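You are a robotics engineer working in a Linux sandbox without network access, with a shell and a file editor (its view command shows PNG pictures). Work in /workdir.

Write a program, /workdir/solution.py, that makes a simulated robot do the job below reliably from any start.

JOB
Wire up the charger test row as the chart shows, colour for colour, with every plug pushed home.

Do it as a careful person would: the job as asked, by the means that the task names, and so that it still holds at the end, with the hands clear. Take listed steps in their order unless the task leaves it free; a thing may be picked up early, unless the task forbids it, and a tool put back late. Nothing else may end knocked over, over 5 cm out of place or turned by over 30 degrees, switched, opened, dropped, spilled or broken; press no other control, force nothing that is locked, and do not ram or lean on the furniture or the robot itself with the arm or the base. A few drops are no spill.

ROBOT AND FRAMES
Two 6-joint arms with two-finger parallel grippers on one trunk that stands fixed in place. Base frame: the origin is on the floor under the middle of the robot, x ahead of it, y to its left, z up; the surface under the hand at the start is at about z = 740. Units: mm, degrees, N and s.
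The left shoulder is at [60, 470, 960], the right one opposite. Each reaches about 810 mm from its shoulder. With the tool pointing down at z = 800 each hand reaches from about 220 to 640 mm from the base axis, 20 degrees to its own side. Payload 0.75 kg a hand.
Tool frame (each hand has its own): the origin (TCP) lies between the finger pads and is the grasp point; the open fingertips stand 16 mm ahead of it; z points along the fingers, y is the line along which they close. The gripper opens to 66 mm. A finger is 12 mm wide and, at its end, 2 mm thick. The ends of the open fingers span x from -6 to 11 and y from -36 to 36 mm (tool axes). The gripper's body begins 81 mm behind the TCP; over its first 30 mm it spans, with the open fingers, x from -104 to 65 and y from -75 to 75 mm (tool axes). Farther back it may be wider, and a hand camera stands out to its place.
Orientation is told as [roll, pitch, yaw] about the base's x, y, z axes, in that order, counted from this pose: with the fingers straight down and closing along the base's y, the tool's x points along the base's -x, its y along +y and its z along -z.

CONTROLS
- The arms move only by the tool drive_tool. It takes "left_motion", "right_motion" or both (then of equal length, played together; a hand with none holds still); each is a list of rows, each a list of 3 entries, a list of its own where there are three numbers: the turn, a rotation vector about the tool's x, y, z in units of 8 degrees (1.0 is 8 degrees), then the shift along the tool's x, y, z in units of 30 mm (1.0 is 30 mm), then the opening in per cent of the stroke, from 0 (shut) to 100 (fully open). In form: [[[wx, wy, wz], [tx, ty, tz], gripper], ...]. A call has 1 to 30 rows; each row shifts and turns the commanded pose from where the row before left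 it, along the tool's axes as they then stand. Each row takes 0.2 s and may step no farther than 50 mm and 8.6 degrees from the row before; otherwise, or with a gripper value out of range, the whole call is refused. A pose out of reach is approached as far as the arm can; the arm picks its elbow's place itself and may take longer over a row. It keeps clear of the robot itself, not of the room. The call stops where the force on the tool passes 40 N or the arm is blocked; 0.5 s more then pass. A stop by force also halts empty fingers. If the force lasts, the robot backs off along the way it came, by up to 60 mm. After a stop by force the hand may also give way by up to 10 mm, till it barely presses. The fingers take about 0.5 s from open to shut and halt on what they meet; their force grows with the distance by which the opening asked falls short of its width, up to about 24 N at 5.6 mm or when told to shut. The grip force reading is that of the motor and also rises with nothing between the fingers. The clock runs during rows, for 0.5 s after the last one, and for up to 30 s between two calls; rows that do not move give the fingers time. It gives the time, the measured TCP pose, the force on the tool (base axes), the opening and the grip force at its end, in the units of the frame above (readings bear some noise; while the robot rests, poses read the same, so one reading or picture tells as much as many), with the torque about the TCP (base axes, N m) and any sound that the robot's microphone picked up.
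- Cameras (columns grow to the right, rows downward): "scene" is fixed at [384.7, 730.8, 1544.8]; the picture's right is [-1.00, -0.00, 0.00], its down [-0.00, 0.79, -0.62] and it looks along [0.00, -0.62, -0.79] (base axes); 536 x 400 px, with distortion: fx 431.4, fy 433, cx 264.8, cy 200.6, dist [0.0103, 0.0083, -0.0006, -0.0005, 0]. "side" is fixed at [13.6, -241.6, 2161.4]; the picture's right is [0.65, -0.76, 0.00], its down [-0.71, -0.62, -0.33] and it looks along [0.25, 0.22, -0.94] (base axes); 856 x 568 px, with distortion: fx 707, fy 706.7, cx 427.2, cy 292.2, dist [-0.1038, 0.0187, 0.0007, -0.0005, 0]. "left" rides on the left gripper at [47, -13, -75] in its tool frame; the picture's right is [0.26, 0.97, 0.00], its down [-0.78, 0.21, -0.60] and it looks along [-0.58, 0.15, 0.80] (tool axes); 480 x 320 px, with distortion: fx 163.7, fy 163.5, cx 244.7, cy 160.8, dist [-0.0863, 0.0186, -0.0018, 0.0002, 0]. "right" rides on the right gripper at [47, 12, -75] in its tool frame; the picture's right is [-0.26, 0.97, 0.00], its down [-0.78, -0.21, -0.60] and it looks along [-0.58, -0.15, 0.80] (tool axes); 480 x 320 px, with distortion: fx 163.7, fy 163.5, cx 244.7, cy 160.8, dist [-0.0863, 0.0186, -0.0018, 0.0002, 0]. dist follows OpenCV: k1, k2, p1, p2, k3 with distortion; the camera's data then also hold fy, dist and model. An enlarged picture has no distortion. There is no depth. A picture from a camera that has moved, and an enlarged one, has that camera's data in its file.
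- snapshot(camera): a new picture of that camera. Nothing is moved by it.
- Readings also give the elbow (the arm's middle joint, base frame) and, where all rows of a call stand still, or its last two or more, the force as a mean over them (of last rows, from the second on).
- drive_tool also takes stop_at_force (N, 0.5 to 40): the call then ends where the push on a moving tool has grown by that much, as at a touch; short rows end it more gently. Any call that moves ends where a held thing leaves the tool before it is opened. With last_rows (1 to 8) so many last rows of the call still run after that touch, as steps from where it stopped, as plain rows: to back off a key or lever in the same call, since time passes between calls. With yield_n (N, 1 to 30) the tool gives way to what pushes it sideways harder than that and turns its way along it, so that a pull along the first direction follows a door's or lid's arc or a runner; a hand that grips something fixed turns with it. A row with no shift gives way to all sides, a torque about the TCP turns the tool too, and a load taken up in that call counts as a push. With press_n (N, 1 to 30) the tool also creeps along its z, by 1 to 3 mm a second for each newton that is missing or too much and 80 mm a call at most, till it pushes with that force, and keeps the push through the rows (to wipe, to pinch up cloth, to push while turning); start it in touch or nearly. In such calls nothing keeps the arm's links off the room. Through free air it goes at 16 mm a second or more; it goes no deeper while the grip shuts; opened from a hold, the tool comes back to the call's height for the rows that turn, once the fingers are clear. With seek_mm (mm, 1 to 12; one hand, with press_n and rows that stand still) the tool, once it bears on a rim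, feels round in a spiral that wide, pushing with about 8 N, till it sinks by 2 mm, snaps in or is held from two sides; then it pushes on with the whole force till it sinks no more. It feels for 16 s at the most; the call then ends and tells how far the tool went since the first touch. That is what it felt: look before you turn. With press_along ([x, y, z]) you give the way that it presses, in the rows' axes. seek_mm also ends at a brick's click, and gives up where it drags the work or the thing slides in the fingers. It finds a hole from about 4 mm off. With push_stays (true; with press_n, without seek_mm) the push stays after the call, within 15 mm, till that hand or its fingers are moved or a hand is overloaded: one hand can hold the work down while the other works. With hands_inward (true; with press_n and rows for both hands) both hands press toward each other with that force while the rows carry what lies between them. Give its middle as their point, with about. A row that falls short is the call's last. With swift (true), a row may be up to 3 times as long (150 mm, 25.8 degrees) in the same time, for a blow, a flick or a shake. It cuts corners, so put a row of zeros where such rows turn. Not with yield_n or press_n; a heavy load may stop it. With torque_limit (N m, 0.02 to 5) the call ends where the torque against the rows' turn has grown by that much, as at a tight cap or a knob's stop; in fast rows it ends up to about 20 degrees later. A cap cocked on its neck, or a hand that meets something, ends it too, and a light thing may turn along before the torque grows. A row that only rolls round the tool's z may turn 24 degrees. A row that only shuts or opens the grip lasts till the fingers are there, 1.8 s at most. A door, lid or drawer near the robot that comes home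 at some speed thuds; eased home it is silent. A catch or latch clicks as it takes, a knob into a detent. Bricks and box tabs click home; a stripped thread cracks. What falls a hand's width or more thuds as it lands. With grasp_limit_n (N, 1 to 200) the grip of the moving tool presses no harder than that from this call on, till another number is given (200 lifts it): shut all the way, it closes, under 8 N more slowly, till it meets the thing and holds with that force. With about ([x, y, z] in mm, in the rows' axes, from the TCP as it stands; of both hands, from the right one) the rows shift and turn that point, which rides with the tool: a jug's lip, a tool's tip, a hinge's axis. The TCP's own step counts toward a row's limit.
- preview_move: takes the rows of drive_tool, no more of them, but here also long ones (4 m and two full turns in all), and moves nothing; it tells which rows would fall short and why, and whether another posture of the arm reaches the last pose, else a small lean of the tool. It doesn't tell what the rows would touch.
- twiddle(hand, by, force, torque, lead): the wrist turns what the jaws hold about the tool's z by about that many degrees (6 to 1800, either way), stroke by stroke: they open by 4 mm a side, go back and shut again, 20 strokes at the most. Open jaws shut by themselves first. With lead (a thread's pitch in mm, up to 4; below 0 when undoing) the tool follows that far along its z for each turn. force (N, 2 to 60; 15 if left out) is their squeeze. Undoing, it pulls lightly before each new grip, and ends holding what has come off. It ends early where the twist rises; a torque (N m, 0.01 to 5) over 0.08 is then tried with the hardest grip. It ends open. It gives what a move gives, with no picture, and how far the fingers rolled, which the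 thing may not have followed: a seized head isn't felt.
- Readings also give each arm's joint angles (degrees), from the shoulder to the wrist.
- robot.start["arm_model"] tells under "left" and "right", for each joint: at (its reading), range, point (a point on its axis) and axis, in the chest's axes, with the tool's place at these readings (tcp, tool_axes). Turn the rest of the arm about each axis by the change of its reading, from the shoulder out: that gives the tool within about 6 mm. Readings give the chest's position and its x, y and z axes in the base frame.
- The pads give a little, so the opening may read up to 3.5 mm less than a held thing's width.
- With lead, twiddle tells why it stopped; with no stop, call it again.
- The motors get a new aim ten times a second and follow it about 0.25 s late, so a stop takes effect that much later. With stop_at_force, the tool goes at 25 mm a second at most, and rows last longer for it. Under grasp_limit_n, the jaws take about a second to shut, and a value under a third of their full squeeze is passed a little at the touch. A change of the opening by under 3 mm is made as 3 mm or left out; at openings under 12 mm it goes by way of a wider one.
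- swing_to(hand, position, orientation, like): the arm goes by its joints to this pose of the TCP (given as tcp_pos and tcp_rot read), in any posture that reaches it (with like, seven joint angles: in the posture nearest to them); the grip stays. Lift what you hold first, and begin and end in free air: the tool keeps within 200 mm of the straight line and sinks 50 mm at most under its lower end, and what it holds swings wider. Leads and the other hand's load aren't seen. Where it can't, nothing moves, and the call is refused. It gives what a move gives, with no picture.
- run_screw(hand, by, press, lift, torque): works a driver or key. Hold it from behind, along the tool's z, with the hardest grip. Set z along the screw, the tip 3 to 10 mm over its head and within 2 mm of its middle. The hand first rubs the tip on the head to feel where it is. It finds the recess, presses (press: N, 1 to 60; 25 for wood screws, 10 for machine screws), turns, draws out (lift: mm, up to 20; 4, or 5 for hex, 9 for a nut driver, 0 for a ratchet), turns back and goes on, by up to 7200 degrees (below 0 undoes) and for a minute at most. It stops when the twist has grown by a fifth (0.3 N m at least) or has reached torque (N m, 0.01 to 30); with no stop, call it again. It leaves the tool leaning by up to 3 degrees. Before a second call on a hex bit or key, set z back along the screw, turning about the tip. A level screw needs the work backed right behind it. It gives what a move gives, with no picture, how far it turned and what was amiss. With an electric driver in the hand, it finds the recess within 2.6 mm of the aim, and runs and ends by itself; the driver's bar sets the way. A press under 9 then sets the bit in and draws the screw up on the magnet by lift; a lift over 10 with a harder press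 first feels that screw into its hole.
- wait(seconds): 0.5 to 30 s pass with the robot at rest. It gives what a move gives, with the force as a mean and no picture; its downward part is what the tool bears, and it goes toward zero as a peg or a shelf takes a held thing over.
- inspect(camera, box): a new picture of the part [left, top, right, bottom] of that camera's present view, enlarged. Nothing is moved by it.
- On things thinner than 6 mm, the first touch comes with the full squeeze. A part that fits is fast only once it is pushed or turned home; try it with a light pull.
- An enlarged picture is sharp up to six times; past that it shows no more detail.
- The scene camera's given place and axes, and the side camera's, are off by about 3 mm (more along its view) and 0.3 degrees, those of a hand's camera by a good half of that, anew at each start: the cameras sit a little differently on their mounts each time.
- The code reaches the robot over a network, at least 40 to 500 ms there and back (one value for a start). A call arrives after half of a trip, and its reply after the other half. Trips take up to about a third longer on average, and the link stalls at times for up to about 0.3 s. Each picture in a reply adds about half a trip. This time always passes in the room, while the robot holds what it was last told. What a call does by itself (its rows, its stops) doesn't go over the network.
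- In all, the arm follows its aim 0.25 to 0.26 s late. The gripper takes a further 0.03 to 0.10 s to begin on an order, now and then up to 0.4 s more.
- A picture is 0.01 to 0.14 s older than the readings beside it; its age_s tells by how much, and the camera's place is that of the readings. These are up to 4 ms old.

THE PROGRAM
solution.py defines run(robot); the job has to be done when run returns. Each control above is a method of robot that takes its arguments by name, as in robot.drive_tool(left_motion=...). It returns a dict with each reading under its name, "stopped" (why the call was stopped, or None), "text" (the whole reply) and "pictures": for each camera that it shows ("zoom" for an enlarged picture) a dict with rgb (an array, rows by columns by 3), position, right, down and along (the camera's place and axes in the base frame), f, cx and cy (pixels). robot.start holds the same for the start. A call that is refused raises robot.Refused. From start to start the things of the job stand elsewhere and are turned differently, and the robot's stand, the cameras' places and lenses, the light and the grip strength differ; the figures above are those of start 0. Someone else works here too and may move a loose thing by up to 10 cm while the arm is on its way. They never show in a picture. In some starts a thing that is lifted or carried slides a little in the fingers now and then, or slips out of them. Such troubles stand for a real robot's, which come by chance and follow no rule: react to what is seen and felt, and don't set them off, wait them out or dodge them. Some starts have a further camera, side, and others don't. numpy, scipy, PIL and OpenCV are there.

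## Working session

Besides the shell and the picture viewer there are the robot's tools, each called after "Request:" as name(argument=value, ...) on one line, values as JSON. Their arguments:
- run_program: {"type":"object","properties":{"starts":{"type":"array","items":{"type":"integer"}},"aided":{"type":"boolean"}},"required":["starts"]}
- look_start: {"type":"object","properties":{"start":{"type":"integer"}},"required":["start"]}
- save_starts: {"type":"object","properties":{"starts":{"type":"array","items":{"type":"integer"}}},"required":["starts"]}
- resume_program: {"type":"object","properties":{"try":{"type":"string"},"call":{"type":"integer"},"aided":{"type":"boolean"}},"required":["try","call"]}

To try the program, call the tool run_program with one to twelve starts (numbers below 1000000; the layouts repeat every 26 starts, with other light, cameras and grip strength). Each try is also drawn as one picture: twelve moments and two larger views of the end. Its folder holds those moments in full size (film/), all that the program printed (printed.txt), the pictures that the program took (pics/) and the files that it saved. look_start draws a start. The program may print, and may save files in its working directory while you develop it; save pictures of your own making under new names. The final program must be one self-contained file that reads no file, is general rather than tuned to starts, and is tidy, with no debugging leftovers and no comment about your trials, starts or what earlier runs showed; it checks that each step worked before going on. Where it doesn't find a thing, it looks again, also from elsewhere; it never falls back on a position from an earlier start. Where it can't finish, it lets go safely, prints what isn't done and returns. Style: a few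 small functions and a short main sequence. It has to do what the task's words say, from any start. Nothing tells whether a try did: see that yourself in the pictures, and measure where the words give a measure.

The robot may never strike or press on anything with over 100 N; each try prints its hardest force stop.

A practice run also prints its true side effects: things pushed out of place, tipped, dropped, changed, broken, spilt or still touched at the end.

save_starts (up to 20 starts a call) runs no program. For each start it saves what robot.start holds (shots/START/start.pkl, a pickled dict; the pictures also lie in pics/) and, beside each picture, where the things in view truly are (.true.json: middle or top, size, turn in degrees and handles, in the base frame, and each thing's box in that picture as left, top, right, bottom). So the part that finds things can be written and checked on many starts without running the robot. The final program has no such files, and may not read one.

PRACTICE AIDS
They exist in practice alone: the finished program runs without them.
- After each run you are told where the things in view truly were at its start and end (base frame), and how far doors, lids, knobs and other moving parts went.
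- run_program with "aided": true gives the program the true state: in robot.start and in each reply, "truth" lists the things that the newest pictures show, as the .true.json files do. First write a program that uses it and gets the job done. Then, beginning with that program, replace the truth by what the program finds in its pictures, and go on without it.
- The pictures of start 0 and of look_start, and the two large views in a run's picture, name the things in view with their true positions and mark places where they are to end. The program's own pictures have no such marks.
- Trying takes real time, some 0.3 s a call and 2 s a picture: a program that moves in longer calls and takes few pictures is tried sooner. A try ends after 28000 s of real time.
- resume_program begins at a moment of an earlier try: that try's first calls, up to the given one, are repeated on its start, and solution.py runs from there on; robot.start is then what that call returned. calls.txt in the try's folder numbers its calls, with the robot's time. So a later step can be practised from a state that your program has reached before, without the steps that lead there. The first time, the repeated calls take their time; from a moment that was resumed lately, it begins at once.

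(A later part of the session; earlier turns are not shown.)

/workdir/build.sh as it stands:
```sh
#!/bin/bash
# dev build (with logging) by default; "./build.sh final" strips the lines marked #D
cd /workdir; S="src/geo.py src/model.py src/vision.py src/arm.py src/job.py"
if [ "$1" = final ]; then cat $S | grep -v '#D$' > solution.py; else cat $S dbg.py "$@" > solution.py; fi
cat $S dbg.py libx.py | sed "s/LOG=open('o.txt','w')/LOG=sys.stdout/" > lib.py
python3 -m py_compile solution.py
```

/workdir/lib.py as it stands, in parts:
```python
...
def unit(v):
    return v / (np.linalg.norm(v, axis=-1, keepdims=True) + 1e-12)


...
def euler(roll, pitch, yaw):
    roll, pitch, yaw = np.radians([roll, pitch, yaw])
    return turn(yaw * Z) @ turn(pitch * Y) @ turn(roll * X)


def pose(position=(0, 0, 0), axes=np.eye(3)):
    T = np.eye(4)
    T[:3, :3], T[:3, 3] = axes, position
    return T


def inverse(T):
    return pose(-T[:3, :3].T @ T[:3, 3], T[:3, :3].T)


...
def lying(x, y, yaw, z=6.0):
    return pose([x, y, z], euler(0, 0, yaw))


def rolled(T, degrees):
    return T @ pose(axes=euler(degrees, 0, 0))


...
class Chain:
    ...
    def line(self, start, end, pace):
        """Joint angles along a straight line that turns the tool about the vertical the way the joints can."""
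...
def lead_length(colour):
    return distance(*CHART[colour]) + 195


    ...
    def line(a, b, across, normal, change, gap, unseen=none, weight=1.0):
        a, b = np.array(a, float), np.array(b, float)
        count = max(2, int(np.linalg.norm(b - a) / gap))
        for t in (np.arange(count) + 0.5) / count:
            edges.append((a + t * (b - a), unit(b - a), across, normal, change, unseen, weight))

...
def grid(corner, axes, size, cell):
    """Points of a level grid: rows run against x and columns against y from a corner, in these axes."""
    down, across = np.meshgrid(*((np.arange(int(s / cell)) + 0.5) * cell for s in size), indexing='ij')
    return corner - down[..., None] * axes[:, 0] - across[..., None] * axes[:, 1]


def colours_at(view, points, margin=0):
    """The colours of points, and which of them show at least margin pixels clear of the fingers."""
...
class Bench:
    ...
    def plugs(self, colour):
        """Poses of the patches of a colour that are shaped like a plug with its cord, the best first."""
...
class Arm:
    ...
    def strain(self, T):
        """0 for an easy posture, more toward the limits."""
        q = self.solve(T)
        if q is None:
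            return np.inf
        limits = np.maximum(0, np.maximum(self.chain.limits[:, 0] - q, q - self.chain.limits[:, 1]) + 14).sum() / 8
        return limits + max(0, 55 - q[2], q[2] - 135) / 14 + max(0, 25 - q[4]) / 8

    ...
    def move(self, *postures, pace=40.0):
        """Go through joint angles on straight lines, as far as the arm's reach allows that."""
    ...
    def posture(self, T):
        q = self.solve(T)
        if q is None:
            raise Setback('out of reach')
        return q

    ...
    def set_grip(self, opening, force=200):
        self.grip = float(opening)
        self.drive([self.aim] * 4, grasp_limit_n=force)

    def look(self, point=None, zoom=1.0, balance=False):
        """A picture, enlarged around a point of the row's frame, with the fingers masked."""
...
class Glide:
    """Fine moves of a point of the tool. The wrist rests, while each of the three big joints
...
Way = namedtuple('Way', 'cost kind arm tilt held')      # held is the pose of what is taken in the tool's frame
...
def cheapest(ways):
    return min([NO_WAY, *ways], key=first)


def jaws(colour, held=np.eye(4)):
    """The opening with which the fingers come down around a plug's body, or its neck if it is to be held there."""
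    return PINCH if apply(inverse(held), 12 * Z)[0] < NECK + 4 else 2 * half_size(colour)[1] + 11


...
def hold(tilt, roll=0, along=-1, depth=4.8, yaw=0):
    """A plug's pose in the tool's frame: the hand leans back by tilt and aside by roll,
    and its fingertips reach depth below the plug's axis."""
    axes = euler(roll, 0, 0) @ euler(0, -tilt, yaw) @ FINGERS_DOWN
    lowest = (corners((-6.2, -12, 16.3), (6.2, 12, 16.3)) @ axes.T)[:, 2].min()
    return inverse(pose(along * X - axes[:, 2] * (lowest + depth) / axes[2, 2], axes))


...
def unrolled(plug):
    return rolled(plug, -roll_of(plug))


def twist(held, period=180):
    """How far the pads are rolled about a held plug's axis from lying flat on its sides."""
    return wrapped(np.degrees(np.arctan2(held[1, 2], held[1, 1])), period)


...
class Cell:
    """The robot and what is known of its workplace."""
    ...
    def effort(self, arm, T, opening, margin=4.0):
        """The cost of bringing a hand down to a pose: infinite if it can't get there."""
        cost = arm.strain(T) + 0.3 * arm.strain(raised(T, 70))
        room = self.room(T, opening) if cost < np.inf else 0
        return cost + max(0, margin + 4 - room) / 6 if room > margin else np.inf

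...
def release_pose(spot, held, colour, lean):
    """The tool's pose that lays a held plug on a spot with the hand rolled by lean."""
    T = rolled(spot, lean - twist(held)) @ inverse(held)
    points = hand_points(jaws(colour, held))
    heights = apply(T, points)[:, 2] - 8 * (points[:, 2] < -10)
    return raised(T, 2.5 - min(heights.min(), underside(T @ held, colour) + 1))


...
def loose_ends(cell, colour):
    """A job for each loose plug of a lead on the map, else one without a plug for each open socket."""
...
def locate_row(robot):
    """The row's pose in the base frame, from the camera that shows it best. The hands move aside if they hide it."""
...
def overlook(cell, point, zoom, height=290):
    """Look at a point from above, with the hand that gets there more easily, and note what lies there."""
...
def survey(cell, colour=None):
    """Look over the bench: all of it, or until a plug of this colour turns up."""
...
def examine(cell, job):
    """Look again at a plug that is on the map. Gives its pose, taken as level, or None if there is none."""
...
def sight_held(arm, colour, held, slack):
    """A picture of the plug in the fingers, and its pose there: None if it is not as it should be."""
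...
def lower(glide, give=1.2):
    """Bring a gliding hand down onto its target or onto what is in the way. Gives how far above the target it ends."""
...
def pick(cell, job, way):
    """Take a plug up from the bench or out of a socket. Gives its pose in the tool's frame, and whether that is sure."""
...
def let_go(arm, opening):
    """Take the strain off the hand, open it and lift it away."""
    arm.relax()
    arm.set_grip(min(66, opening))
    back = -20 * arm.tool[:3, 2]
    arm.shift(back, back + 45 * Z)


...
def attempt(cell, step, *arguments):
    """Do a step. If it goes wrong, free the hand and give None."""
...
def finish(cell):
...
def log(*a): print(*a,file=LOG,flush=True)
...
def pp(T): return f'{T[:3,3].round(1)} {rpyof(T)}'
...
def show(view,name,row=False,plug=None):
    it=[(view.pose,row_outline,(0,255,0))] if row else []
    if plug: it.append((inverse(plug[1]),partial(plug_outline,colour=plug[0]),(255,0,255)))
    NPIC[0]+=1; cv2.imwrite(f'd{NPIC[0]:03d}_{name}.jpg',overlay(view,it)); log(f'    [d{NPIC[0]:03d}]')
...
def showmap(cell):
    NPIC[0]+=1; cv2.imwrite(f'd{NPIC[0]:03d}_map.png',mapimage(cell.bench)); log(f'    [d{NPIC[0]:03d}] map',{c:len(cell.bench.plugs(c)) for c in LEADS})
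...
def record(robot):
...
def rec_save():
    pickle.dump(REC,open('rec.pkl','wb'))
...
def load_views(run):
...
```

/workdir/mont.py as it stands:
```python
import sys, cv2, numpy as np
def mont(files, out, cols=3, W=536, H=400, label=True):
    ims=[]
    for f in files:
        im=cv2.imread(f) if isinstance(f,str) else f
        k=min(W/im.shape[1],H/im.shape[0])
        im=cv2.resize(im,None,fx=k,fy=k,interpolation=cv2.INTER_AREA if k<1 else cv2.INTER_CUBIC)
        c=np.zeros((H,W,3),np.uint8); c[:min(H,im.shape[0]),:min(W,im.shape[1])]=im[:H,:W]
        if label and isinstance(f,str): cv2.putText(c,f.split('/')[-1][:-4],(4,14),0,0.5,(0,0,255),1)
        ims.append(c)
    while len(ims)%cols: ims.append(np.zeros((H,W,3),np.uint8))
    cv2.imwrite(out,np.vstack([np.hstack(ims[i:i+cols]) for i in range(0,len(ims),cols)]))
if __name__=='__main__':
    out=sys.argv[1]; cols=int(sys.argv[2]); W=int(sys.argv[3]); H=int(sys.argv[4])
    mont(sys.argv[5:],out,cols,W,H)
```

```bash
cd /workdir && cat > x_hoist.py <<'E'

def handy(arm, held, point, yaw, pitch):
    options = []
    for dyaw, dpitch in product((0, -20, 20, -45, 45), (0, -15, 15, -30)):
        T = pose(point, euler(0, -max(0, pitch + dpitch), yaw + dyaw)) @ inverse(rolled(held, -twist(held)))
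        options.append((arm.strain(T) + abs(dyaw) / 30 + abs(dpitch) / 20, T))
    return arm.posture(min(options, key=first)[1])

def arc(arm, held, foot, yaw, radius, angles):
    along = euler(0, 0, yaw) @ X
    return [handy(arm, held, foot + radius * (np.cos(a) * along + np.sin(a) * Z), yaw, 30 * np.sin(a)) for a in np.radians(angles)]

def film(robot, name):
    NPIC[0] += 1
    cv2.imwrite(f'f{NPIC[0]:03d}_{name}.jpg', robot.inspect(camera='scene', box=[100, 40, 440, 294])['pictures']['zoom']['rgb'][:, :, ::-1])

def trial(cell, robot, colour, which, foot, yaw):
    jobs = sorted(loose_ends(cell, colour), key=lambda j: j.plug[1, 3] * which)
    job, other = jobs[0], jobs[-1]
    plug = examine(cell, job)
    job = job._replace(plug=plug)
    ways = [Way(cell.effort(arm, unrolled(plug) @ inverse(hold(25)), jaws(colour)), 'stage', arm, 25, hold(25)) for arm in cell.arms[::which]]
    way = ways[0] if ways[0].cost < 3 else cheapest(ways)
    arm = way.arm
    held, sure = pick(cell, job, way)
    L = lead_length(colour)
    end = other.plug[:3, 3]
    d = plug[:3, 3] - end
    yaw0 = np.degrees(np.arctan2(d[1], d[0]))
    log('HOIST', colour, arm.side, pp(plug), end, L, np.linalg.norm(d))
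    arm.move(*arc(arm, held, end, yaw0, 0.93 * (L - 46), (25, 45)), pace=25); film(robot, 'up')
    arm.move(*arc(arm, held, end, yaw0, 0.93 * (L - 46), (65, 85)), pace=25); film(robot, 'up')
    arm.move(*arc(arm, held, end, yaw0, L - 10, (88,)), pace=25); film(robot, 'top')
    log(' top', pp(arm.tool @ held))
    view, seen = sight_held(arm, colour, held, 2.5); show(view, 'top', plug=view.plug)
    show(arm.look(), 'topwide')
    foot = np.array(foot, float)
    arm.move(*arc(arm, held, foot, yaw, L - 10, (90,)), pace=25); film(robot, 'over')
    arm.set_grip(0); film(robot, 'over')
    arm.move(*arc(arm, held, foot, yaw, L - 42, (85, 70, 55)), pace=20); film(robot, 'down')
    arm.move(*arc(arm, held, foot, yaw, L - 42, (40, 25, 10)), pace=20); film(robot, 'down')
    spot = lying(*(foot + (L - 42) * euler(0, 0, yaw) @ X)[:2], yaw)
    goal = release_pose(spot, held, colour, 0)
    lower(Glide(arm, held[:3, 3], goal, 14 * Z), give=1.5)
    let_go(arm, jaws(colour, held))
    log(' laid', pp(spot), 'foot', foot)
    cell.bench.stale = cell.bench.open.copy()
    for p in (spot[:3, 3], foot):
        overlook(cell, p * [1, 1, 0], 1.7)
    survey(cell); showmap(cell)
    log(' plugs', [pp(p) for p in cell.bench.plugs(colour)])

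def run(robot):
    record(robot)
    cell = Cell(robot, locate_row(robot))
    attempt(cell, calibrate)
    survey(cell)
    showmap(cell)
    for args in (('white', 1, (-235, 480, 6), 0), ('yellow', -1, (-200, -420, 6), 85), ('black', 1, (-190, 380, 6), -90)):
        try:
            attempt(cell, trial, robot, *args)
        except Exception:
            import traceback; log(traceback.format_exc())
        rec_save()
    finish(cell); rec_save()
E
./build.sh x_hoist.py
```

```text
(no output)
```

Request:
run_program(starts=[8,9,4,17])

```text
start 8: the program ran to its end; ended at 291 s after 176 calls; force stops 0; side effects: none; picture: runs/030_start8/film.png
truly, at the start (base frame, mm): red lead middle [470.0, 150.0, 743.0]; red plug middle [497.0, 310.0, 746.0], turned -8.0 degrees; red plug middle [442.0, -10.0, 746.0], turned 171.0 degrees; yellow lead middle [349.0, -304.0, 743.0]; yellow plug middle [371.0, -137.0, 746.0], turned -7.0 degrees; yellow plug middle [328.0, -470.0, 746.0], turned 173.0 degrees; green lead middle [316.0, -89.0, 742.0]; green plug middle [362.0, 223.0, 746.0], turned -9.0 degrees; green plug middle [265.0, -400.0, 746.0], turned 171.0 degrees; black lead middle [402.0, -14.0, 743.0]; black plug middle [423.0, 183.0, 749.0], turned -6.0 degrees; black plug middle [382.0, -212.0, 746.0], turned 174.0 degrees; blue lead middle [317.0, 94.0, 742.0]; blue plug middle [352.0, 408.0, 746.0], turned -6.0 degrees; blue plug middle [280.0, -219.0, 746.0], turned 172.0 degrees; white lead middle [452.0, 257.0, 743.0]
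truly, at the end (base frame, mm): red lead middle [470.0, 150.0, 743.0]; red plug middle [497.0, 310.0, 746.0], turned -8.0 degrees; red plug middle [442.0, -10.0, 746.0], turned 171.0 degrees; yellow lead middle [316.0, -340.0, 743.0]; yellow plug middle [346.0, -175.0, 746.0], turned -10.0 degrees; yellow plug middle [287.0, -505.0, 746.0], turned 170.0 degrees; green lead middle [316.0, -89.0, 742.0]; green plug middle [362.0, 223.0, 746.0], turned -9.0 degrees; green plug middle [265.0, -400.0, 746.0], turned 171.0 degrees; black lead middle [403.0, -9.0, 743.0]; black plug middle [432.0, 187.0, 746.0], turned -10.0 degrees; black plug middle [378.0, -206.0, 746.0], turned 173.0 degrees; blue lead middle [317.0, 94.0, 742.0]; blue plug middle [352.0, 408.0, 746.0], turned -6.0 degrees; blue plug middle [280.0, -219.0, 746.0], turned 172.0 degrees; white lead middle [488.0, 418.0, 743.0]
Not done: 2 plug(s) of the red lead are not home.
Not done: 2 plug(s) of the yellow lead are not home.
Not done: 2 plug(s) of the green lead are not home.
Not done: 2 plug(s) of the black lead are not home.
Not done: 2 plug(s) of the blue lead are not home.
Not done: 2 plug(s) of the white lead are not home.
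Not done: 2 plug(s) of the orange lead are not home.

start 9: the program ran to its end; ended at 443 s after 241 calls; force stops 0; side effects: none; picture: runs/030_start9/film.png
truly, at the start (base frame, mm): red lead middle [472.0, 357.0, 743.0]; red plug middle [481.0, 520.0, 746.0], turned -3.0 degrees; red plug middle [464.0, 194.0, 746.0], turned 177.0 degrees; yellow lead middle [355.0, -152.0, 743.0]; yellow plug middle [337.0, 15.0, 746.0], turned 8.0 degrees; yellow plug middle [371.0, -319.0, 746.0], turned -175.0 degrees; green lead middle [339.0, 58.0, 742.0]; green plug middle [328.0, 372.0, 746.0], turned -4.0 degrees; green plug middle [343.0, -257.0, 746.0], turned -179.0 degrees; black lead middle [419.0, 164.0, 743.0]; black plug middle [416.0, 361.0, 746.0], turned 11.0 degrees; black plug middle [397.0, -33.0, 746.0], turned 172.0 degrees; blue lead middle [340.0, 243.0, 743.0]; blue plug middle [397.0, 552.0, 746.0], turned -13.0 degrees; blue plug middle [269.0, -63.0, 746.0], turned 168.0 degrees; white lead middle [421.0, 264.0, 743.0]
truly, at the end (base frame, mm): red lead middle [471.0, 357.0, 743.0]; red plug middle [480.0, 520.0, 746.0], turned -5.0 degrees; red plug middle [464.0, 194.0, 746.0], turned 177.0 degrees; yellow lead middle [312.0, -188.0, 744.0]; yellow plug middle [345.0, -23.0, 747.0], turned -14.0 degrees; yellow plug middle [283.0, -354.0, 746.0], turned 169.0 degrees; green lead middle [338.0, 60.0, 742.0]; green plug middle [328.0, 374.0, 746.0], turned -3.0 degrees; green plug middle [343.0, -255.0, 746.0], turned -179.0 degrees; black lead middle [375.0, 314.0, 744.0]; black plug middle [424.0, 506.0, 746.0], turned -19.0 degrees; black plug middle [341.0, 119.0, 750.0], turned 172.0 degrees; blue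 lead middle [340.0, 243.0, 743.0]; blue plug middle [397.0, 552.0, 746.0], turned -13.0 degrees; blue plug middle [269.0, -63.0, 746.0], turned 169.0 degrees; white lead middle [489.0, 561.0, 743.0]
Not done: 2 plug(s) of the red lead are not home.
Not done: 2 plug(s) of the yellow lead are not home.
Not done: 2 plug(s) of the green lead are not home.
Not done: 2 plug(s) of the black lead are not home.
Not done: 2 plug(s) of the blue lead are not home.
Not done: 2 plug(s) of the white lead are not home.
Not done: 2 plug(s) of the orange lead are not home.

start 4: the program ran to its end; ended at 305 s after 171 calls; force stops 0; side effects: none; picture: runs/030_start4/film.png
truly, at the start (base frame, mm): red lead middle [484.0, 133.0, 743.0]; red plug middle [499.0, 295.0, 746.0], turned -7.0 degrees; red plug middle [483.0, -30.0, 746.0], turned -176.0 degrees; yellow lead middle [336.0, -267.0, 744.0]; yellow plug middle [319.0, -100.0, 746.0], turned 6.0 degrees; yellow plug middle [344.0, -435.0, 746.0], turned 179.0 degrees; green lead middle [387.0, 6.0, 742.0]; green plug middle [463.0, 312.0, 746.0], turned -13.0 degrees; green plug middle [312.0, -298.0, 746.0], turned 178.0 degrees; black lead middle [405.0, -23.0, 744.0]; black plug middle [284.0, 129.0, 746.0], turned 48.0 degrees; black plug middle [470.0, -207.0, 746.0], turned -174.0 degrees; blue lead middle [292.0, -54.0, 742.0]; blue plug middle [354.0, 255.0, 746.0], turned -11.0 degrees; blue plug middle [230.0, -363.0, 746.0], turned 169.0 degrees; white lead middle [473.0, 262.0, 744.0]
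truly, at the end (base frame, mm): red lead middle [484.0, 133.0, 743.0]; red plug middle [499.0, 295.0, 746.0], turned -7.0 degrees; red plug middle [483.0, -30.0, 746.0], turned -176.0 degrees; yellow lead middle [323.0, -337.0, 743.0]; yellow plug middle [346.0, -171.0, 746.0], turned -9.0 degrees; yellow plug middle [306.0, -505.0, 746.0], turned 176.0 degrees; green lead middle [387.0, 6.0, 742.0]; green plug middle [463.0, 312.0, 746.0], turned -13.0 degrees; green plug middle [311.0, -299.0, 746.0], turned 179.0 degrees; black lead middle [405.0, -24.0, 744.0]; black plug middle [284.0, 129.0, 746.0], turned 48.0 degrees; black plug middle [470.0, -207.0, 746.0], turned -174.0 degrees; blue lead middle [292.0, -54.0, 742.0]; blue plug middle [354.0, 255.0, 746.0], turned -11.0 degrees; blue plug middle [230.0, -363.0, 746.0], turned 169.0 degrees; white lead middle [487.0, 420.0, 743.0]
Not done: 2 plug(s) of the red lead are not home.
Not done: 2 plug(s) of the yellow lead are not home.
Not done: 2 plug(s) of the green lead are not home.
Not done: 2 plug(s) of the black lead are not home.
Not done: 2 plug(s) of the blue lead are not home.
Not done: 2 plug(s) of the white lead are not home.
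Not done: 2 plug(s) of the orange lead are not home.

start 17: the program ran to its end; ended at 361 s after 177 calls; force stops 0; side effects: none; picture: runs/030_start17/film.png
truly, at the start (base frame, mm): red lead middle [471.0, 199.0, 744.0]; red plug middle [446.0, 360.0, 747.0], turned 6.0 degrees; red plug middle [519.0, 45.0, 746.0], turned -153.0 degrees; yellow lead middle [356.0, -262.0, 743.0]; yellow plug middle [371.0, -94.0, 746.0], turned -6.0 degrees; yellow plug middle [343.0, -429.0, 746.0], turned 175.0 degrees; green lead middle [375.0, -47.0, 742.0]; green plug middle [363.0, 268.0, 746.0], turned 1.0 degrees; green plug middle [381.0, -362.0, 746.0], turned -178.0 degrees; black lead middle [457.0, -52.0, 743.0]; black plug middle [517.0, 138.0, 746.0], turned -17.0 degrees; black plug middle [397.0, -241.0, 746.0], turned 163.0 degrees; blue lead middle [293.0, -118.0, 742.0]; blue plug middle [310.0, 197.0, 746.0], turned -3.0 degrees; blue plug middle [276.0, -433.0, 746.0], turned 177.0 degrees; white lead middle [443.0, 254.0, 743.0]
truly, at the end (base frame, mm): red lead middle [499.0, 215.0, 743.0]; red plug middle [510.0, 377.0, 746.0], turned -8.0 degrees; red plug middle [510.0, 53.0, 746.0], turned -171.0 degrees; yellow lead middle [316.0, -340.0, 743.0]; yellow plug middle [345.0, -175.0, 746.0], turned -10.0 degrees; yellow plug middle [298.0, -507.0, 746.0], turned 177.0 degrees; green lead middle [376.0, -47.0, 742.0]; green plug middle [363.0, 268.0, 746.0], turned 1.0 degrees; green plug middle [381.0, -362.0, 746.0], turned -178.0 degrees; black lead middle [463.0, -55.0, 743.0]; black plug middle [516.0, 137.0, 746.0], turned -17.0 degrees; black plug middle [420.0, -248.0, 746.0], turned 171.0 degrees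; blue lead middle [293.0, -118.0, 742.0]; blue plug middle [310.0, 197.0, 746.0], turned -3.0 degrees; blue plug middle [276.0, -433.0, 746.0], turned 177.0 degrees; white lead middle [486.0, 410.0, 743.0]
Not done: 2 plug(s) of the red lead are not home.
Not done: 2 plug(s) of the yellow lead are not home.
Not done: 2 plug(s) of the green lead are not home.
Not done: 2 plug(s) of the black lead are not home.
Not done: 2 plug(s) of the blue lead are not home.
Not done: 2 plug(s) of the white lead are not home.
Not done: 2 plug(s) of the orange lead are not home.
```

```bash
cd /workdir; for s in 8 9 4 17; do echo == $s; grep -v '^    [lg] \|^cal\|\[d\|look\|sight\|lowered' runs/030_start$s/o.txt | cut -c1-200 | head -40; done; python3 mont.py m.png 4 380 284 $(ls runs/030_start9/f*_*.jpg | head -14)
```

```text
== 8
row scene 1.0385798215866089 [524.9 -74.9 740. ] [ 0.   0.  -6.5]
  held white [-0.2  1.9 13.8] [-179.5  -25.7  179.7] 17 0.46 merit 3.3 open 16.9 moved [-0.34  1.57  0.47  0.82  0.84 -0.12]
HOIST white left [-173.4  165.3    6.2] [  -0.4    0.  -111.9] [-44.25 482.25   6.  ] 351.26599118170276 342.2222791516237
 top [-51.1 472.4 348.6] [ -0.2 -30.2 -92.1]
  held white [-0.5  0.6 12.2] [-179.8  -34.8 -179.5] 10 0.45 merit 1.0 open 16.9 moved [-0.39 -0.44  1.71  0.02  9.05 -0.69]
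 laid [ 74.3 480.    6. ] [0. 0. 0.] foot [-235.  480.    6.]
 plugs ['[ 78.8 479.2   6. ] [0. 0. 0.]', '[-260.8  487.8    6. ] [   0.    0. -170.]']
  held yellow [-1.8  1.8 12.9] [ 179.5  -25.2 -179.8] 14 0.74 merit 5.6 open 10.9 moved [1.75 4.01 2.3  3.24 0.31 0.1 ]
  rides black [] []
HOIST yellow right [-152.2  -77.3    6.7] [ 1.6 -0.  88.3] [-159.75 -414.75    6.  ] 347.55244999671424 337.4933996113867
 top [-159.9 -403.6  336. ] [  1.9 -31.2  88. ]
  held yellow [-2.2  1.2 13.6] [177.6 -25.6 179.5] 14 0.74 merit 6.8 open 10.9 moved [ 0.67  0.25 -0.55 -2.25  0.42  0.6 ]
 laid [-173.4 -115.6    6. ] [ 0.  0. 85.] foot [-200. -420.    6.]
 plugs ['[-195.8 -454.2    6. ] [  0.   0. -90.]', '[-171.8 -118.8    6. ] [ 0.  0. 90.]']
  held black [-0.6  1.  14.6] [-179.3  -25.5 -179.9] 17 0.85 merit 10.7 open 10.8 moved [ 1.61  0.79 -0.68  2.07  0.16 -0.22]
HOIST black right [-132.5 -150.4    6.4] [ -1.    0.  -90.2] [-123.75  245.25    6.  ] 394.0 395.7711763288054
  SETBACK outer out of reach
== 9
row scene 1.2898863554000854 [536.3  69.7 740. ] [ 0.   0.  -6.5]
  held white [-3.4  1.1 14.5] [-177.4  -24.3  179.9] 16 0.43 merit 1.8 open 17.2 moved [ 2.53  2.32  2.57  3.25 -0.7   0.11]
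HOIST white left [-159.7   13.2    6.3] [  -1.7    0.  -100.8] [-80.25 342.25   6.  ] 351.26599118170276 338.50162350617035
 top [-85.  332.5 346.3] [   1.   -30.3 -104. ]
  held white [ 0.9  1.2 13. ] [-178.   -14.4 -179.5] 19 0.45 merit 4.2 open 16.9 moved [ -2.05   1.17   2.06   2.81 -10.53  -0.34]
 laid [ 74.3 480.    6. ] [0. 0. 0.] foot [-235.  480.    6.]
 plugs ['[ 81.2 476.2   6. ] [0. 0. 0.]', '[-258.2  483.8    6. ] [  0.   0. 180.]']
  held yellow [ 0.1  0.7 17.3] [179.5 -24.3 179.7] 23 0.96 merit 11.7 open 11.0 moved [ 1.17  0.87 -1.48  0.14 -0.94  0.16]
  rides green [] []
HOIST yellow right [-185.6  -79.5    6.4] [ -5.7   0.  103.3] [-117.75 -407.25    6.  ] 347.55244999671424 334.65441909681124
 top [-121.1 -397.7  338.8] [  1.7 -30.7 101.2]
  held yellow [-0.7 -0.  19.5] [-178.3  -19.2 -179.9] 21 0.78 merit 9.9 open 11.0 moved [ 1.62 -0.34 -1.69  2.23 -5.07 -0.25]
 laid [-173.4 -115.6    6. ] [ 0.  0. 85.] foot [-200. -420.    6.]
 plugs ['[-200.2 -452.8    6. ] [  0.   0. -90.]', '[-174.8 -115.8    6. ] [ 0.  0. 80.]', '[-178.2 -195.2    6. ] [  0.   0. -90.]']
  held black [ 0.4  1.2 16.2] [180.  -26.4 179.8] 21 0.78 merit 11.1 open 11.0 moved [ 0.19  2.05 -1.58 -0.47  1.16  0.11]
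  rides orange [0.] [12.34]
HOIST black left [-119.5 -110.3    6.6] [  2.4   0.  -93.4] [-74.25 281.75   6.  ] 394.0 394.68777188826266
 top [-77.7 269.5 394.2] [  0.7 -30.5 -97.2]
  held black [ 0.6  0.8 16.4] [-179.6  -26.6  180. ] 23 0.92 merit 12.2 open 11.0 moved [-0.09  0.05 -0.09  0.48  0.12 -0.15]
 laid [-190.   28.    6.] [  0.   0. -90.] foot [-190.  380.    6.]
 plugs ['[-152.2  417.8    6. ] [ 0.  0. 80.]', '[-189.8   27.8    6. ] [  0.   0. -90.]']
== 4
row scene 0.9747780561447144 [536.7 -81.3 740. ] [ 0.   0.  -6.5]
row side 1.4172172546386719 [524.9 -74.9 740. ] [ 0.   0.  -6.5]
  held white [-3.3  0.6 14.6] [-179.5  -25.3 -180. ] 20 0.54 merit 7.2 open 17.0 moved [ 2.7   0.68  0.57  0.92  0.52 -0.08]
  rides green [0.] [8.77]
HOIST white left [-157.4  176.3    6.8] [  -0.9    0.  -114.6] [-26.25 491.75   6.  ] 351.26599118170276 341.5828876007861
 top [-27.  481.7 339.3] [ -1.5 -30.2 -67.4]
  held white [-3.9 -0.2 13.8] [-179.8  -23.7  179.8] 10 0.53 merit 0.5 open 17.0 moved [ 0.21 -0.5   1.12 -0.37 -1.52  0.19]
 laid [ 74.3 480.    6. ] [0. 0. 0.] foot [-235.  480.    6.]
 plugs ['[-261.2  491.8    6. ] [   0.    0. -170.]', '[ 78.2 480.8   6. ] [0. 0. 0.]']
  held yellow [-3.1  0.5 13.5] [-178.9  -28.3  179.8] 15 1.0 merit 8.9 open 10.8 moved [ 1.85 -1.57 -0.02  4.34  3.45  0.25]
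HOIST yellow right [-205.9  -47.6    7.1] [  0.3   0.  101. ] [-147.75 -377.25    6.  ] 347.55244999671424 334.7824467276314
 top [-148.8 -366.3  337.2] [  0.3 -30.8  99.6]
  held yellow [-3.4  1.1 14.2] [-179.7  -28.1 -179.9] 12 0.8 merit 6.2 open 10.8 moved [ 0.64  0.78 -0.56 -0.66 -0.24 -0.26]
 laid [-173.4 -115.6    6. ] [ 0.  0. 85.] foot [-200. -420.    6.]
 plugs ['[-177.8 -450.2    6. ] [  0.   0. -90.]', '[-171.8 -114.8    6. ] [ 0.  0. 90.]']
Traceback (most recent call last):
  File "solution.py", line 2048, in run
    attempt(cell, trial, robot, *args)
    ~~~~~~~^^^^^^^^^^^^^^^^^^^^^^^^^^^
  File "solution.py", line 1887, in attempt
    return step(cell, *arguments)
  File "solution.py", line 2012, in trial
    held, sure = pick(cell, job, way)
                 ~~~~^^^^^^^^^^^^^^^^
  File "solution.py", line 1622, in pick
    _, held = grasp(cell, way, colour, plug)
              ~~~~~^^^^^^^^^^^^^^^^^^^^^^^^^
  File "solution.py", line 1600, in grasp
    arm, opening = cell.use(way.arm), jaws(colour, way.held)
                                      ~~~~^^^^^^^^^^^^^^^^^^
  File "solution.py", line 1033, in jaws
    return PINCH if apply(inverse(held), 12 * Z)[0] < NECK + 4 else 2 * half_size(colour)[1] + 11
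                          ~~~~~~~^^^^^^
  File "solution.py", line 39, in inverse
    return pose(-T[:3, :3].T @ T[:3, 3], T[:3, :3].T)
                 ~^^^^^^^^
TypeError: 'NoneType' object is not subscriptable

== 17
row scene 1.0073225498199463 [522.4 -74.6 740. ] [ 0.   0.  -6.5]
  held white [-2.5  0.8 13.1] [-179.4  -14.6  179.7] 23 0.57 merit 5.2 open 16.9 moved [  1.04   0.45   1.78   0.4  -10.36   0.23]
HOIST white left [-156.4  155.6    6.5] [  -0.2    0.  -102.4] [-83.25 489.75   6.  ] 351.26599118170276 342.03313418448397
 top [-83.6 479.6 339.4] [ -1.6 -30.7 -82.2]
  held white [-1.9  0.3 14.3] [-179.7  -19.5 -179.8] 16 0.64 merit 5.0 open 16.9 moved [-0.23 -0.09 -1.28 -0.1   4.91 -0.54]
 laid [ 74.3 480.    6. ] [0. 0. 0.] foot [-235.  480.    6.]
 plugs ['[ 75.2 480.8   6. ] [0. 0. 0.]', '[-262.8  483.8    6. ] [  0.   0. 180.]']
  held yellow [-4.5  0.8 14.1] [177.8 -27.  179.6] 10 0.71 merit 4.4 open 10.8 moved [ 1.82  1.29  1.12 -0.92  2.14  0.5 ]
  rides green [] []
HOIST yellow right [-155.   -34.4    6.8] [ 0.3  0.  88.7] [-149.25 -371.25    6.  ] 347.55244999671424 336.9377515175574
 top [-150.  -361.5  336.9] [  3.9 -30.9  90.5]
  held yellow [-5.3  0.  15.7] [173.1 -26.6 179.5] 16 1.0 merit 7.4 open 10.8 moved [ 1.47 -0.42 -1.2  -4.7  -0.48  0.03]
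 laid [-173.4 -115.6    6. ] [ 0.  0. 85.] foot [-200. -420.    6.]
 plugs ['[-186.8 -452.8    6. ] [  0.   0. -90.]', '[-173.2 -119.8    6. ] [ 0.  0. 90.]']
  held black [-3.5 -0.4 15.1] [-179.9  -25.  -179.9] 16 0.94 merit 9.3 open 10.9 moved [ 1.45  0.88 -0.29  1.18 -0.   -0.35]
  rides green [] []
HOIST black right [-113.8 -177.8    6.8] [  -2.1    0.  -102.2] [-36.75 209.75   6.  ] 394.0 395.1466535580961
  SETBACK outer out of reach
```

View /workdir/m.png

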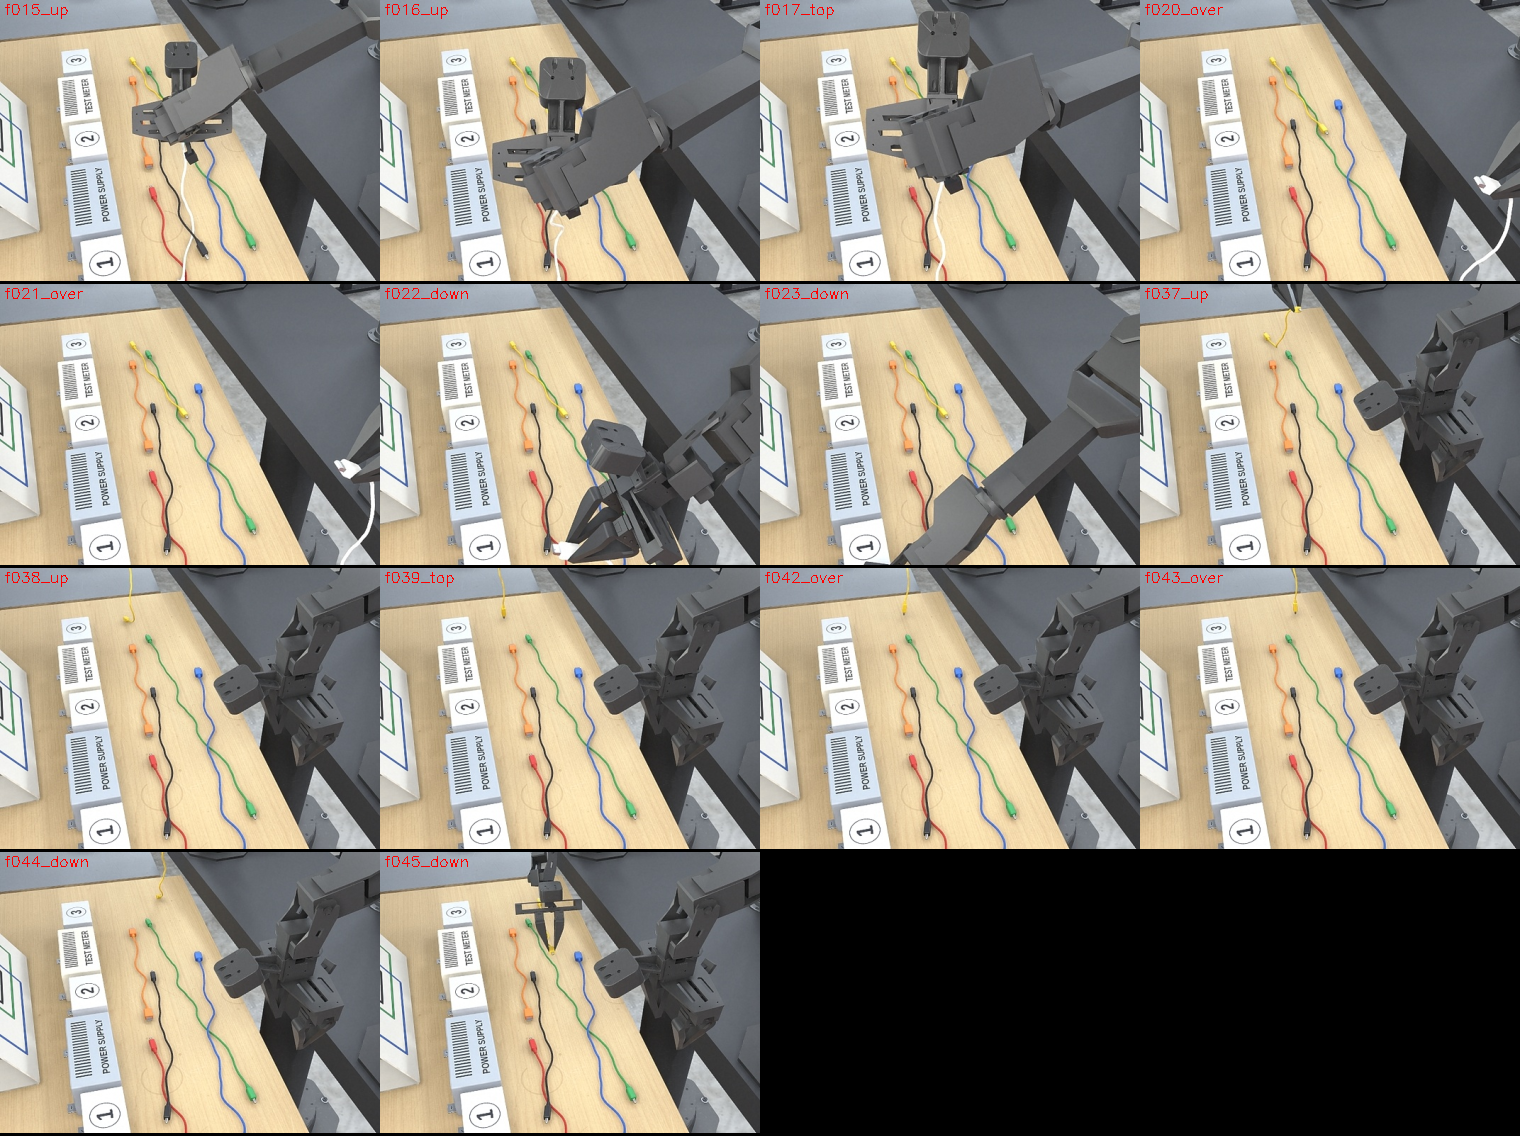

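```bash
cd /workdir && python3 mont.py m.png 2 760 266 $(for s in 8 9 4 17; do ls runs/030_start$s/d*_map.png | sed -n '1p;$p'; done) && cp m.png m2.png && python3 mont.py m.png 4 390 260 $(for s in 8 9 4 17; do grep -A6 '^ laid' runs/030_start$s/o.txt | grep -o 'd0[0-9][0-9]' | sed -n '1p;2p;4p;5p' | while read d; do ls runs/030_start$s/${d}_*; done; done)
```

```text
(no output)
```

View /workdir/m2.png

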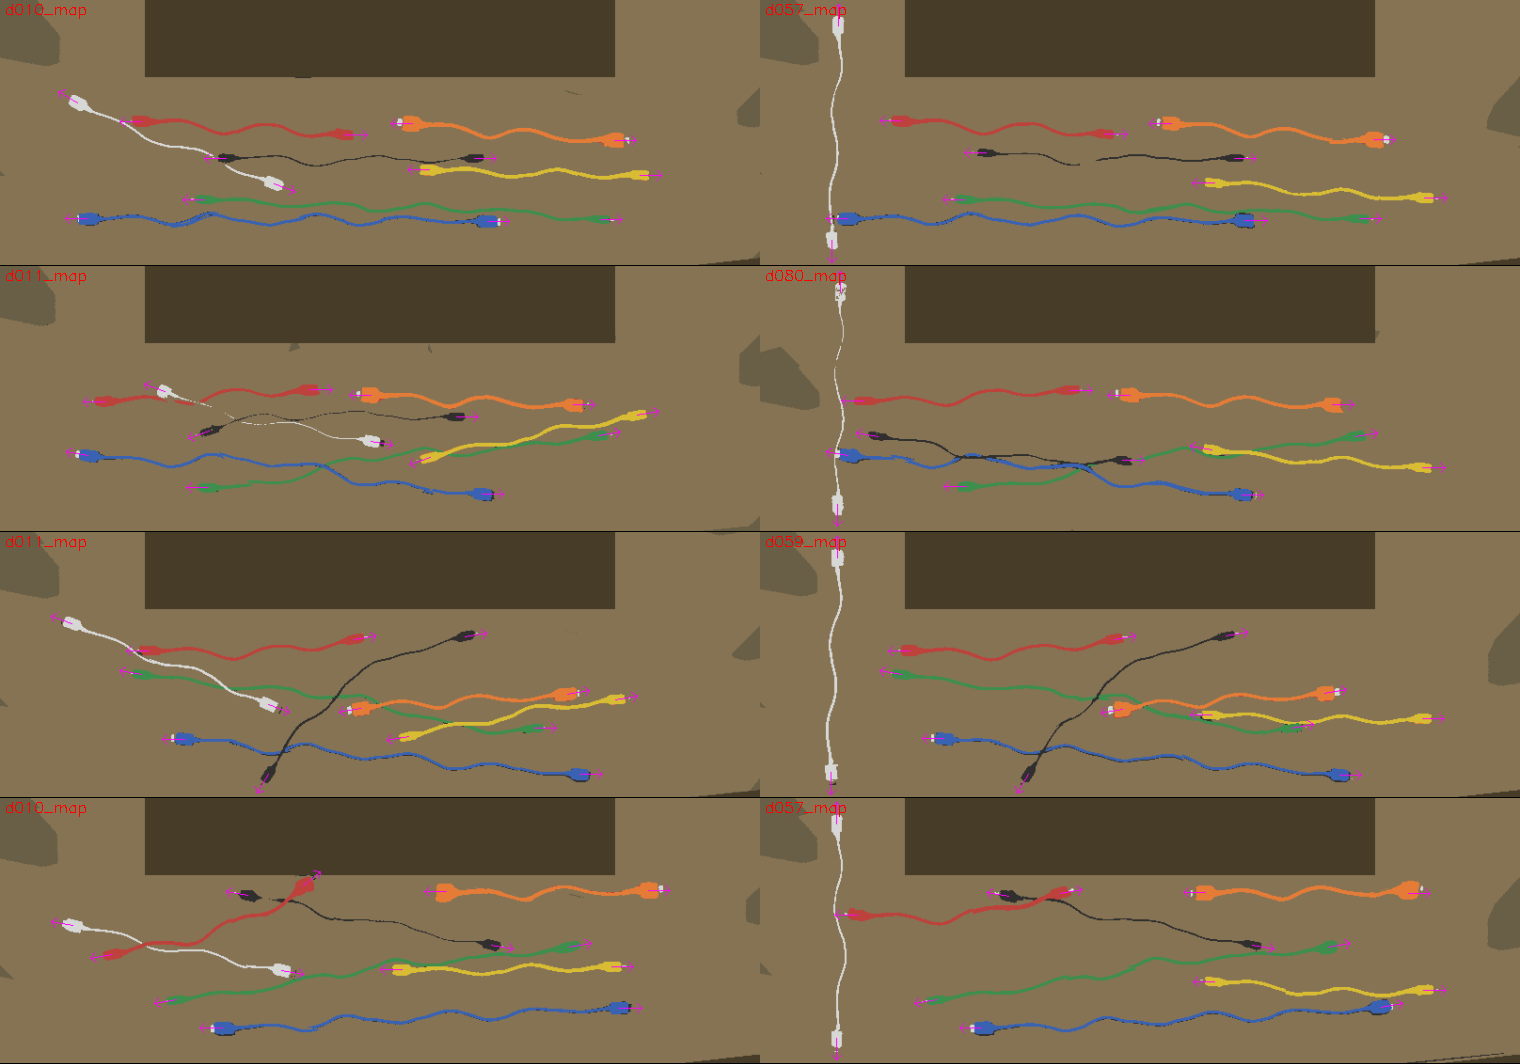

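View /workdir/m.png

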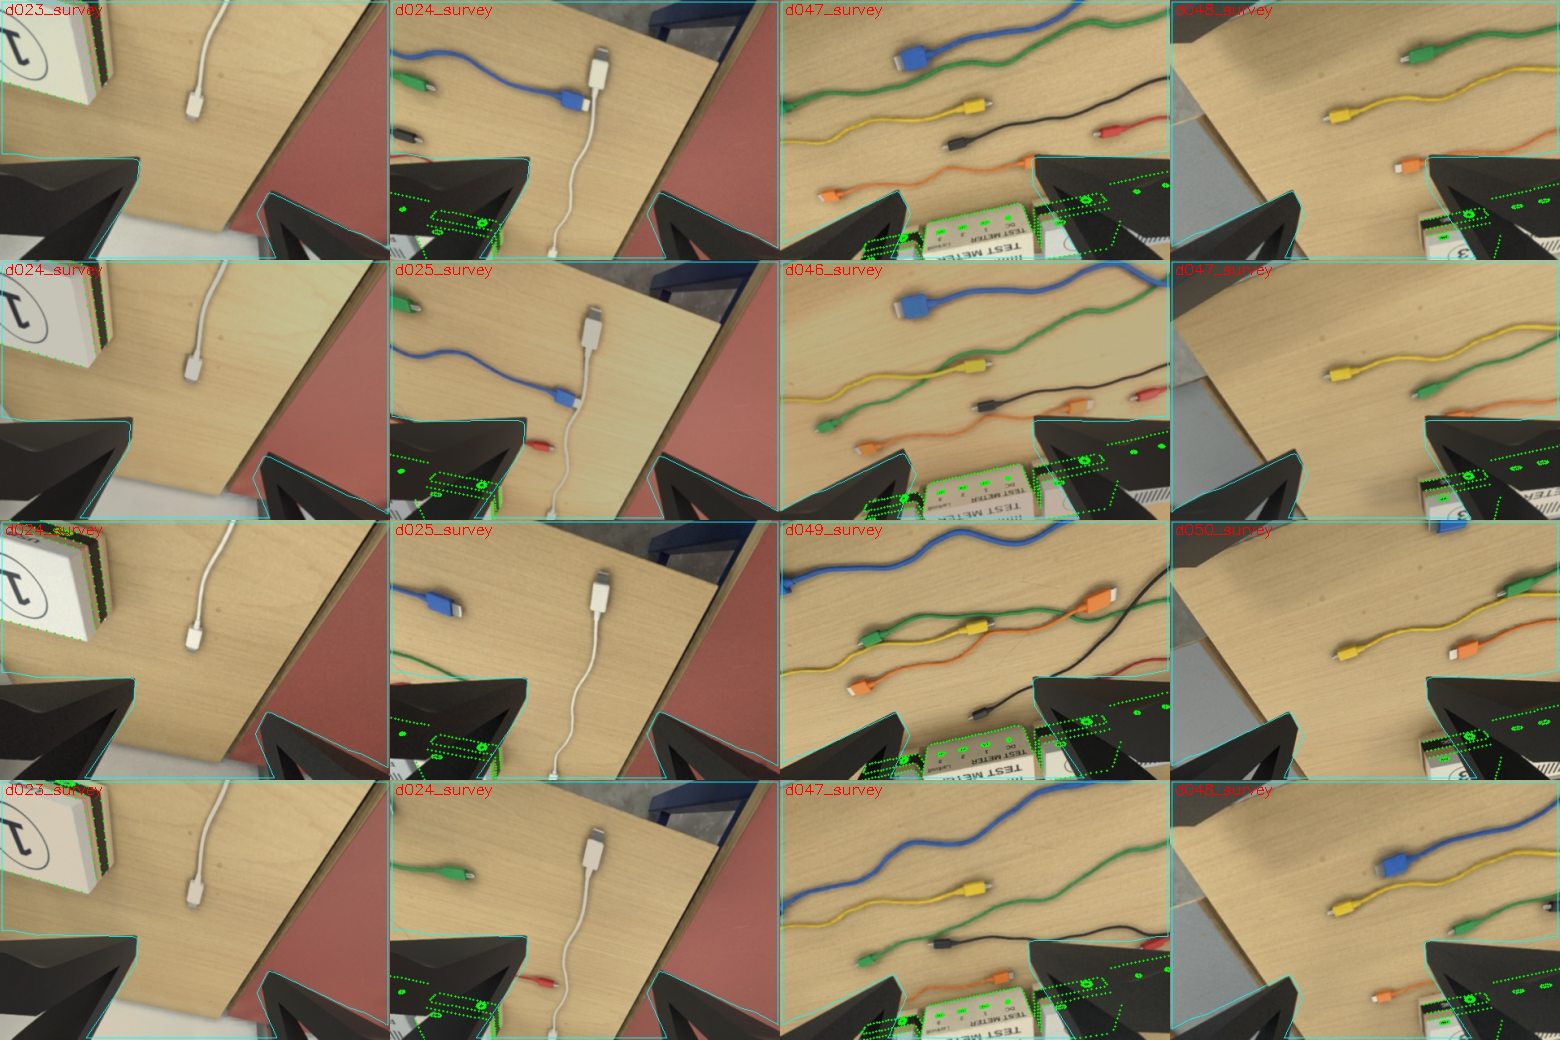

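```bash
cd /workdir && cat > mos.py <<'E'
from lib import *
ims=[]
P=grid(np.array([200,700,0.]),np.eye(3),(600,1400),2.0)
for run in sys.argv[1:]:
    im=np.zeros(P.shape,np.float32)
    for V in load_views(run):
        if V.rec['tag'][0]!='survey': continue
        rgb,seen=colours_at(V,P,4); s=unit(V.pose[:3,3]-P)[...,2]>0.6
        new=seen&s&(im.sum(2)==0); im[new]=rgb[new]
    im=np.uint8(np.clip(im[...,::-1],0,255)).copy()
    for y in range(-600,601,100): cv2.line(im,((700-y)//2,0),((700-y)//2,300),(0,0,0),1)
    for x in range(-300,101,100): cv2.line(im,(0,(200-x)//2),(700,(200-x)//2),(0,0,0),1)
    cv2.putText(im,run,(200,20),0,0.5,(0,0,255)); ims.append(im)
cv2.imwrite('m.png',np.vstack([np.hstack(ims[i:i+2]) for i in range(0,len(ims),2)]))
E
python3 mos.py runs/030_start8 runs/030_start9 runs/027_start{12,14,16,18}
```

```text
(no output)
```

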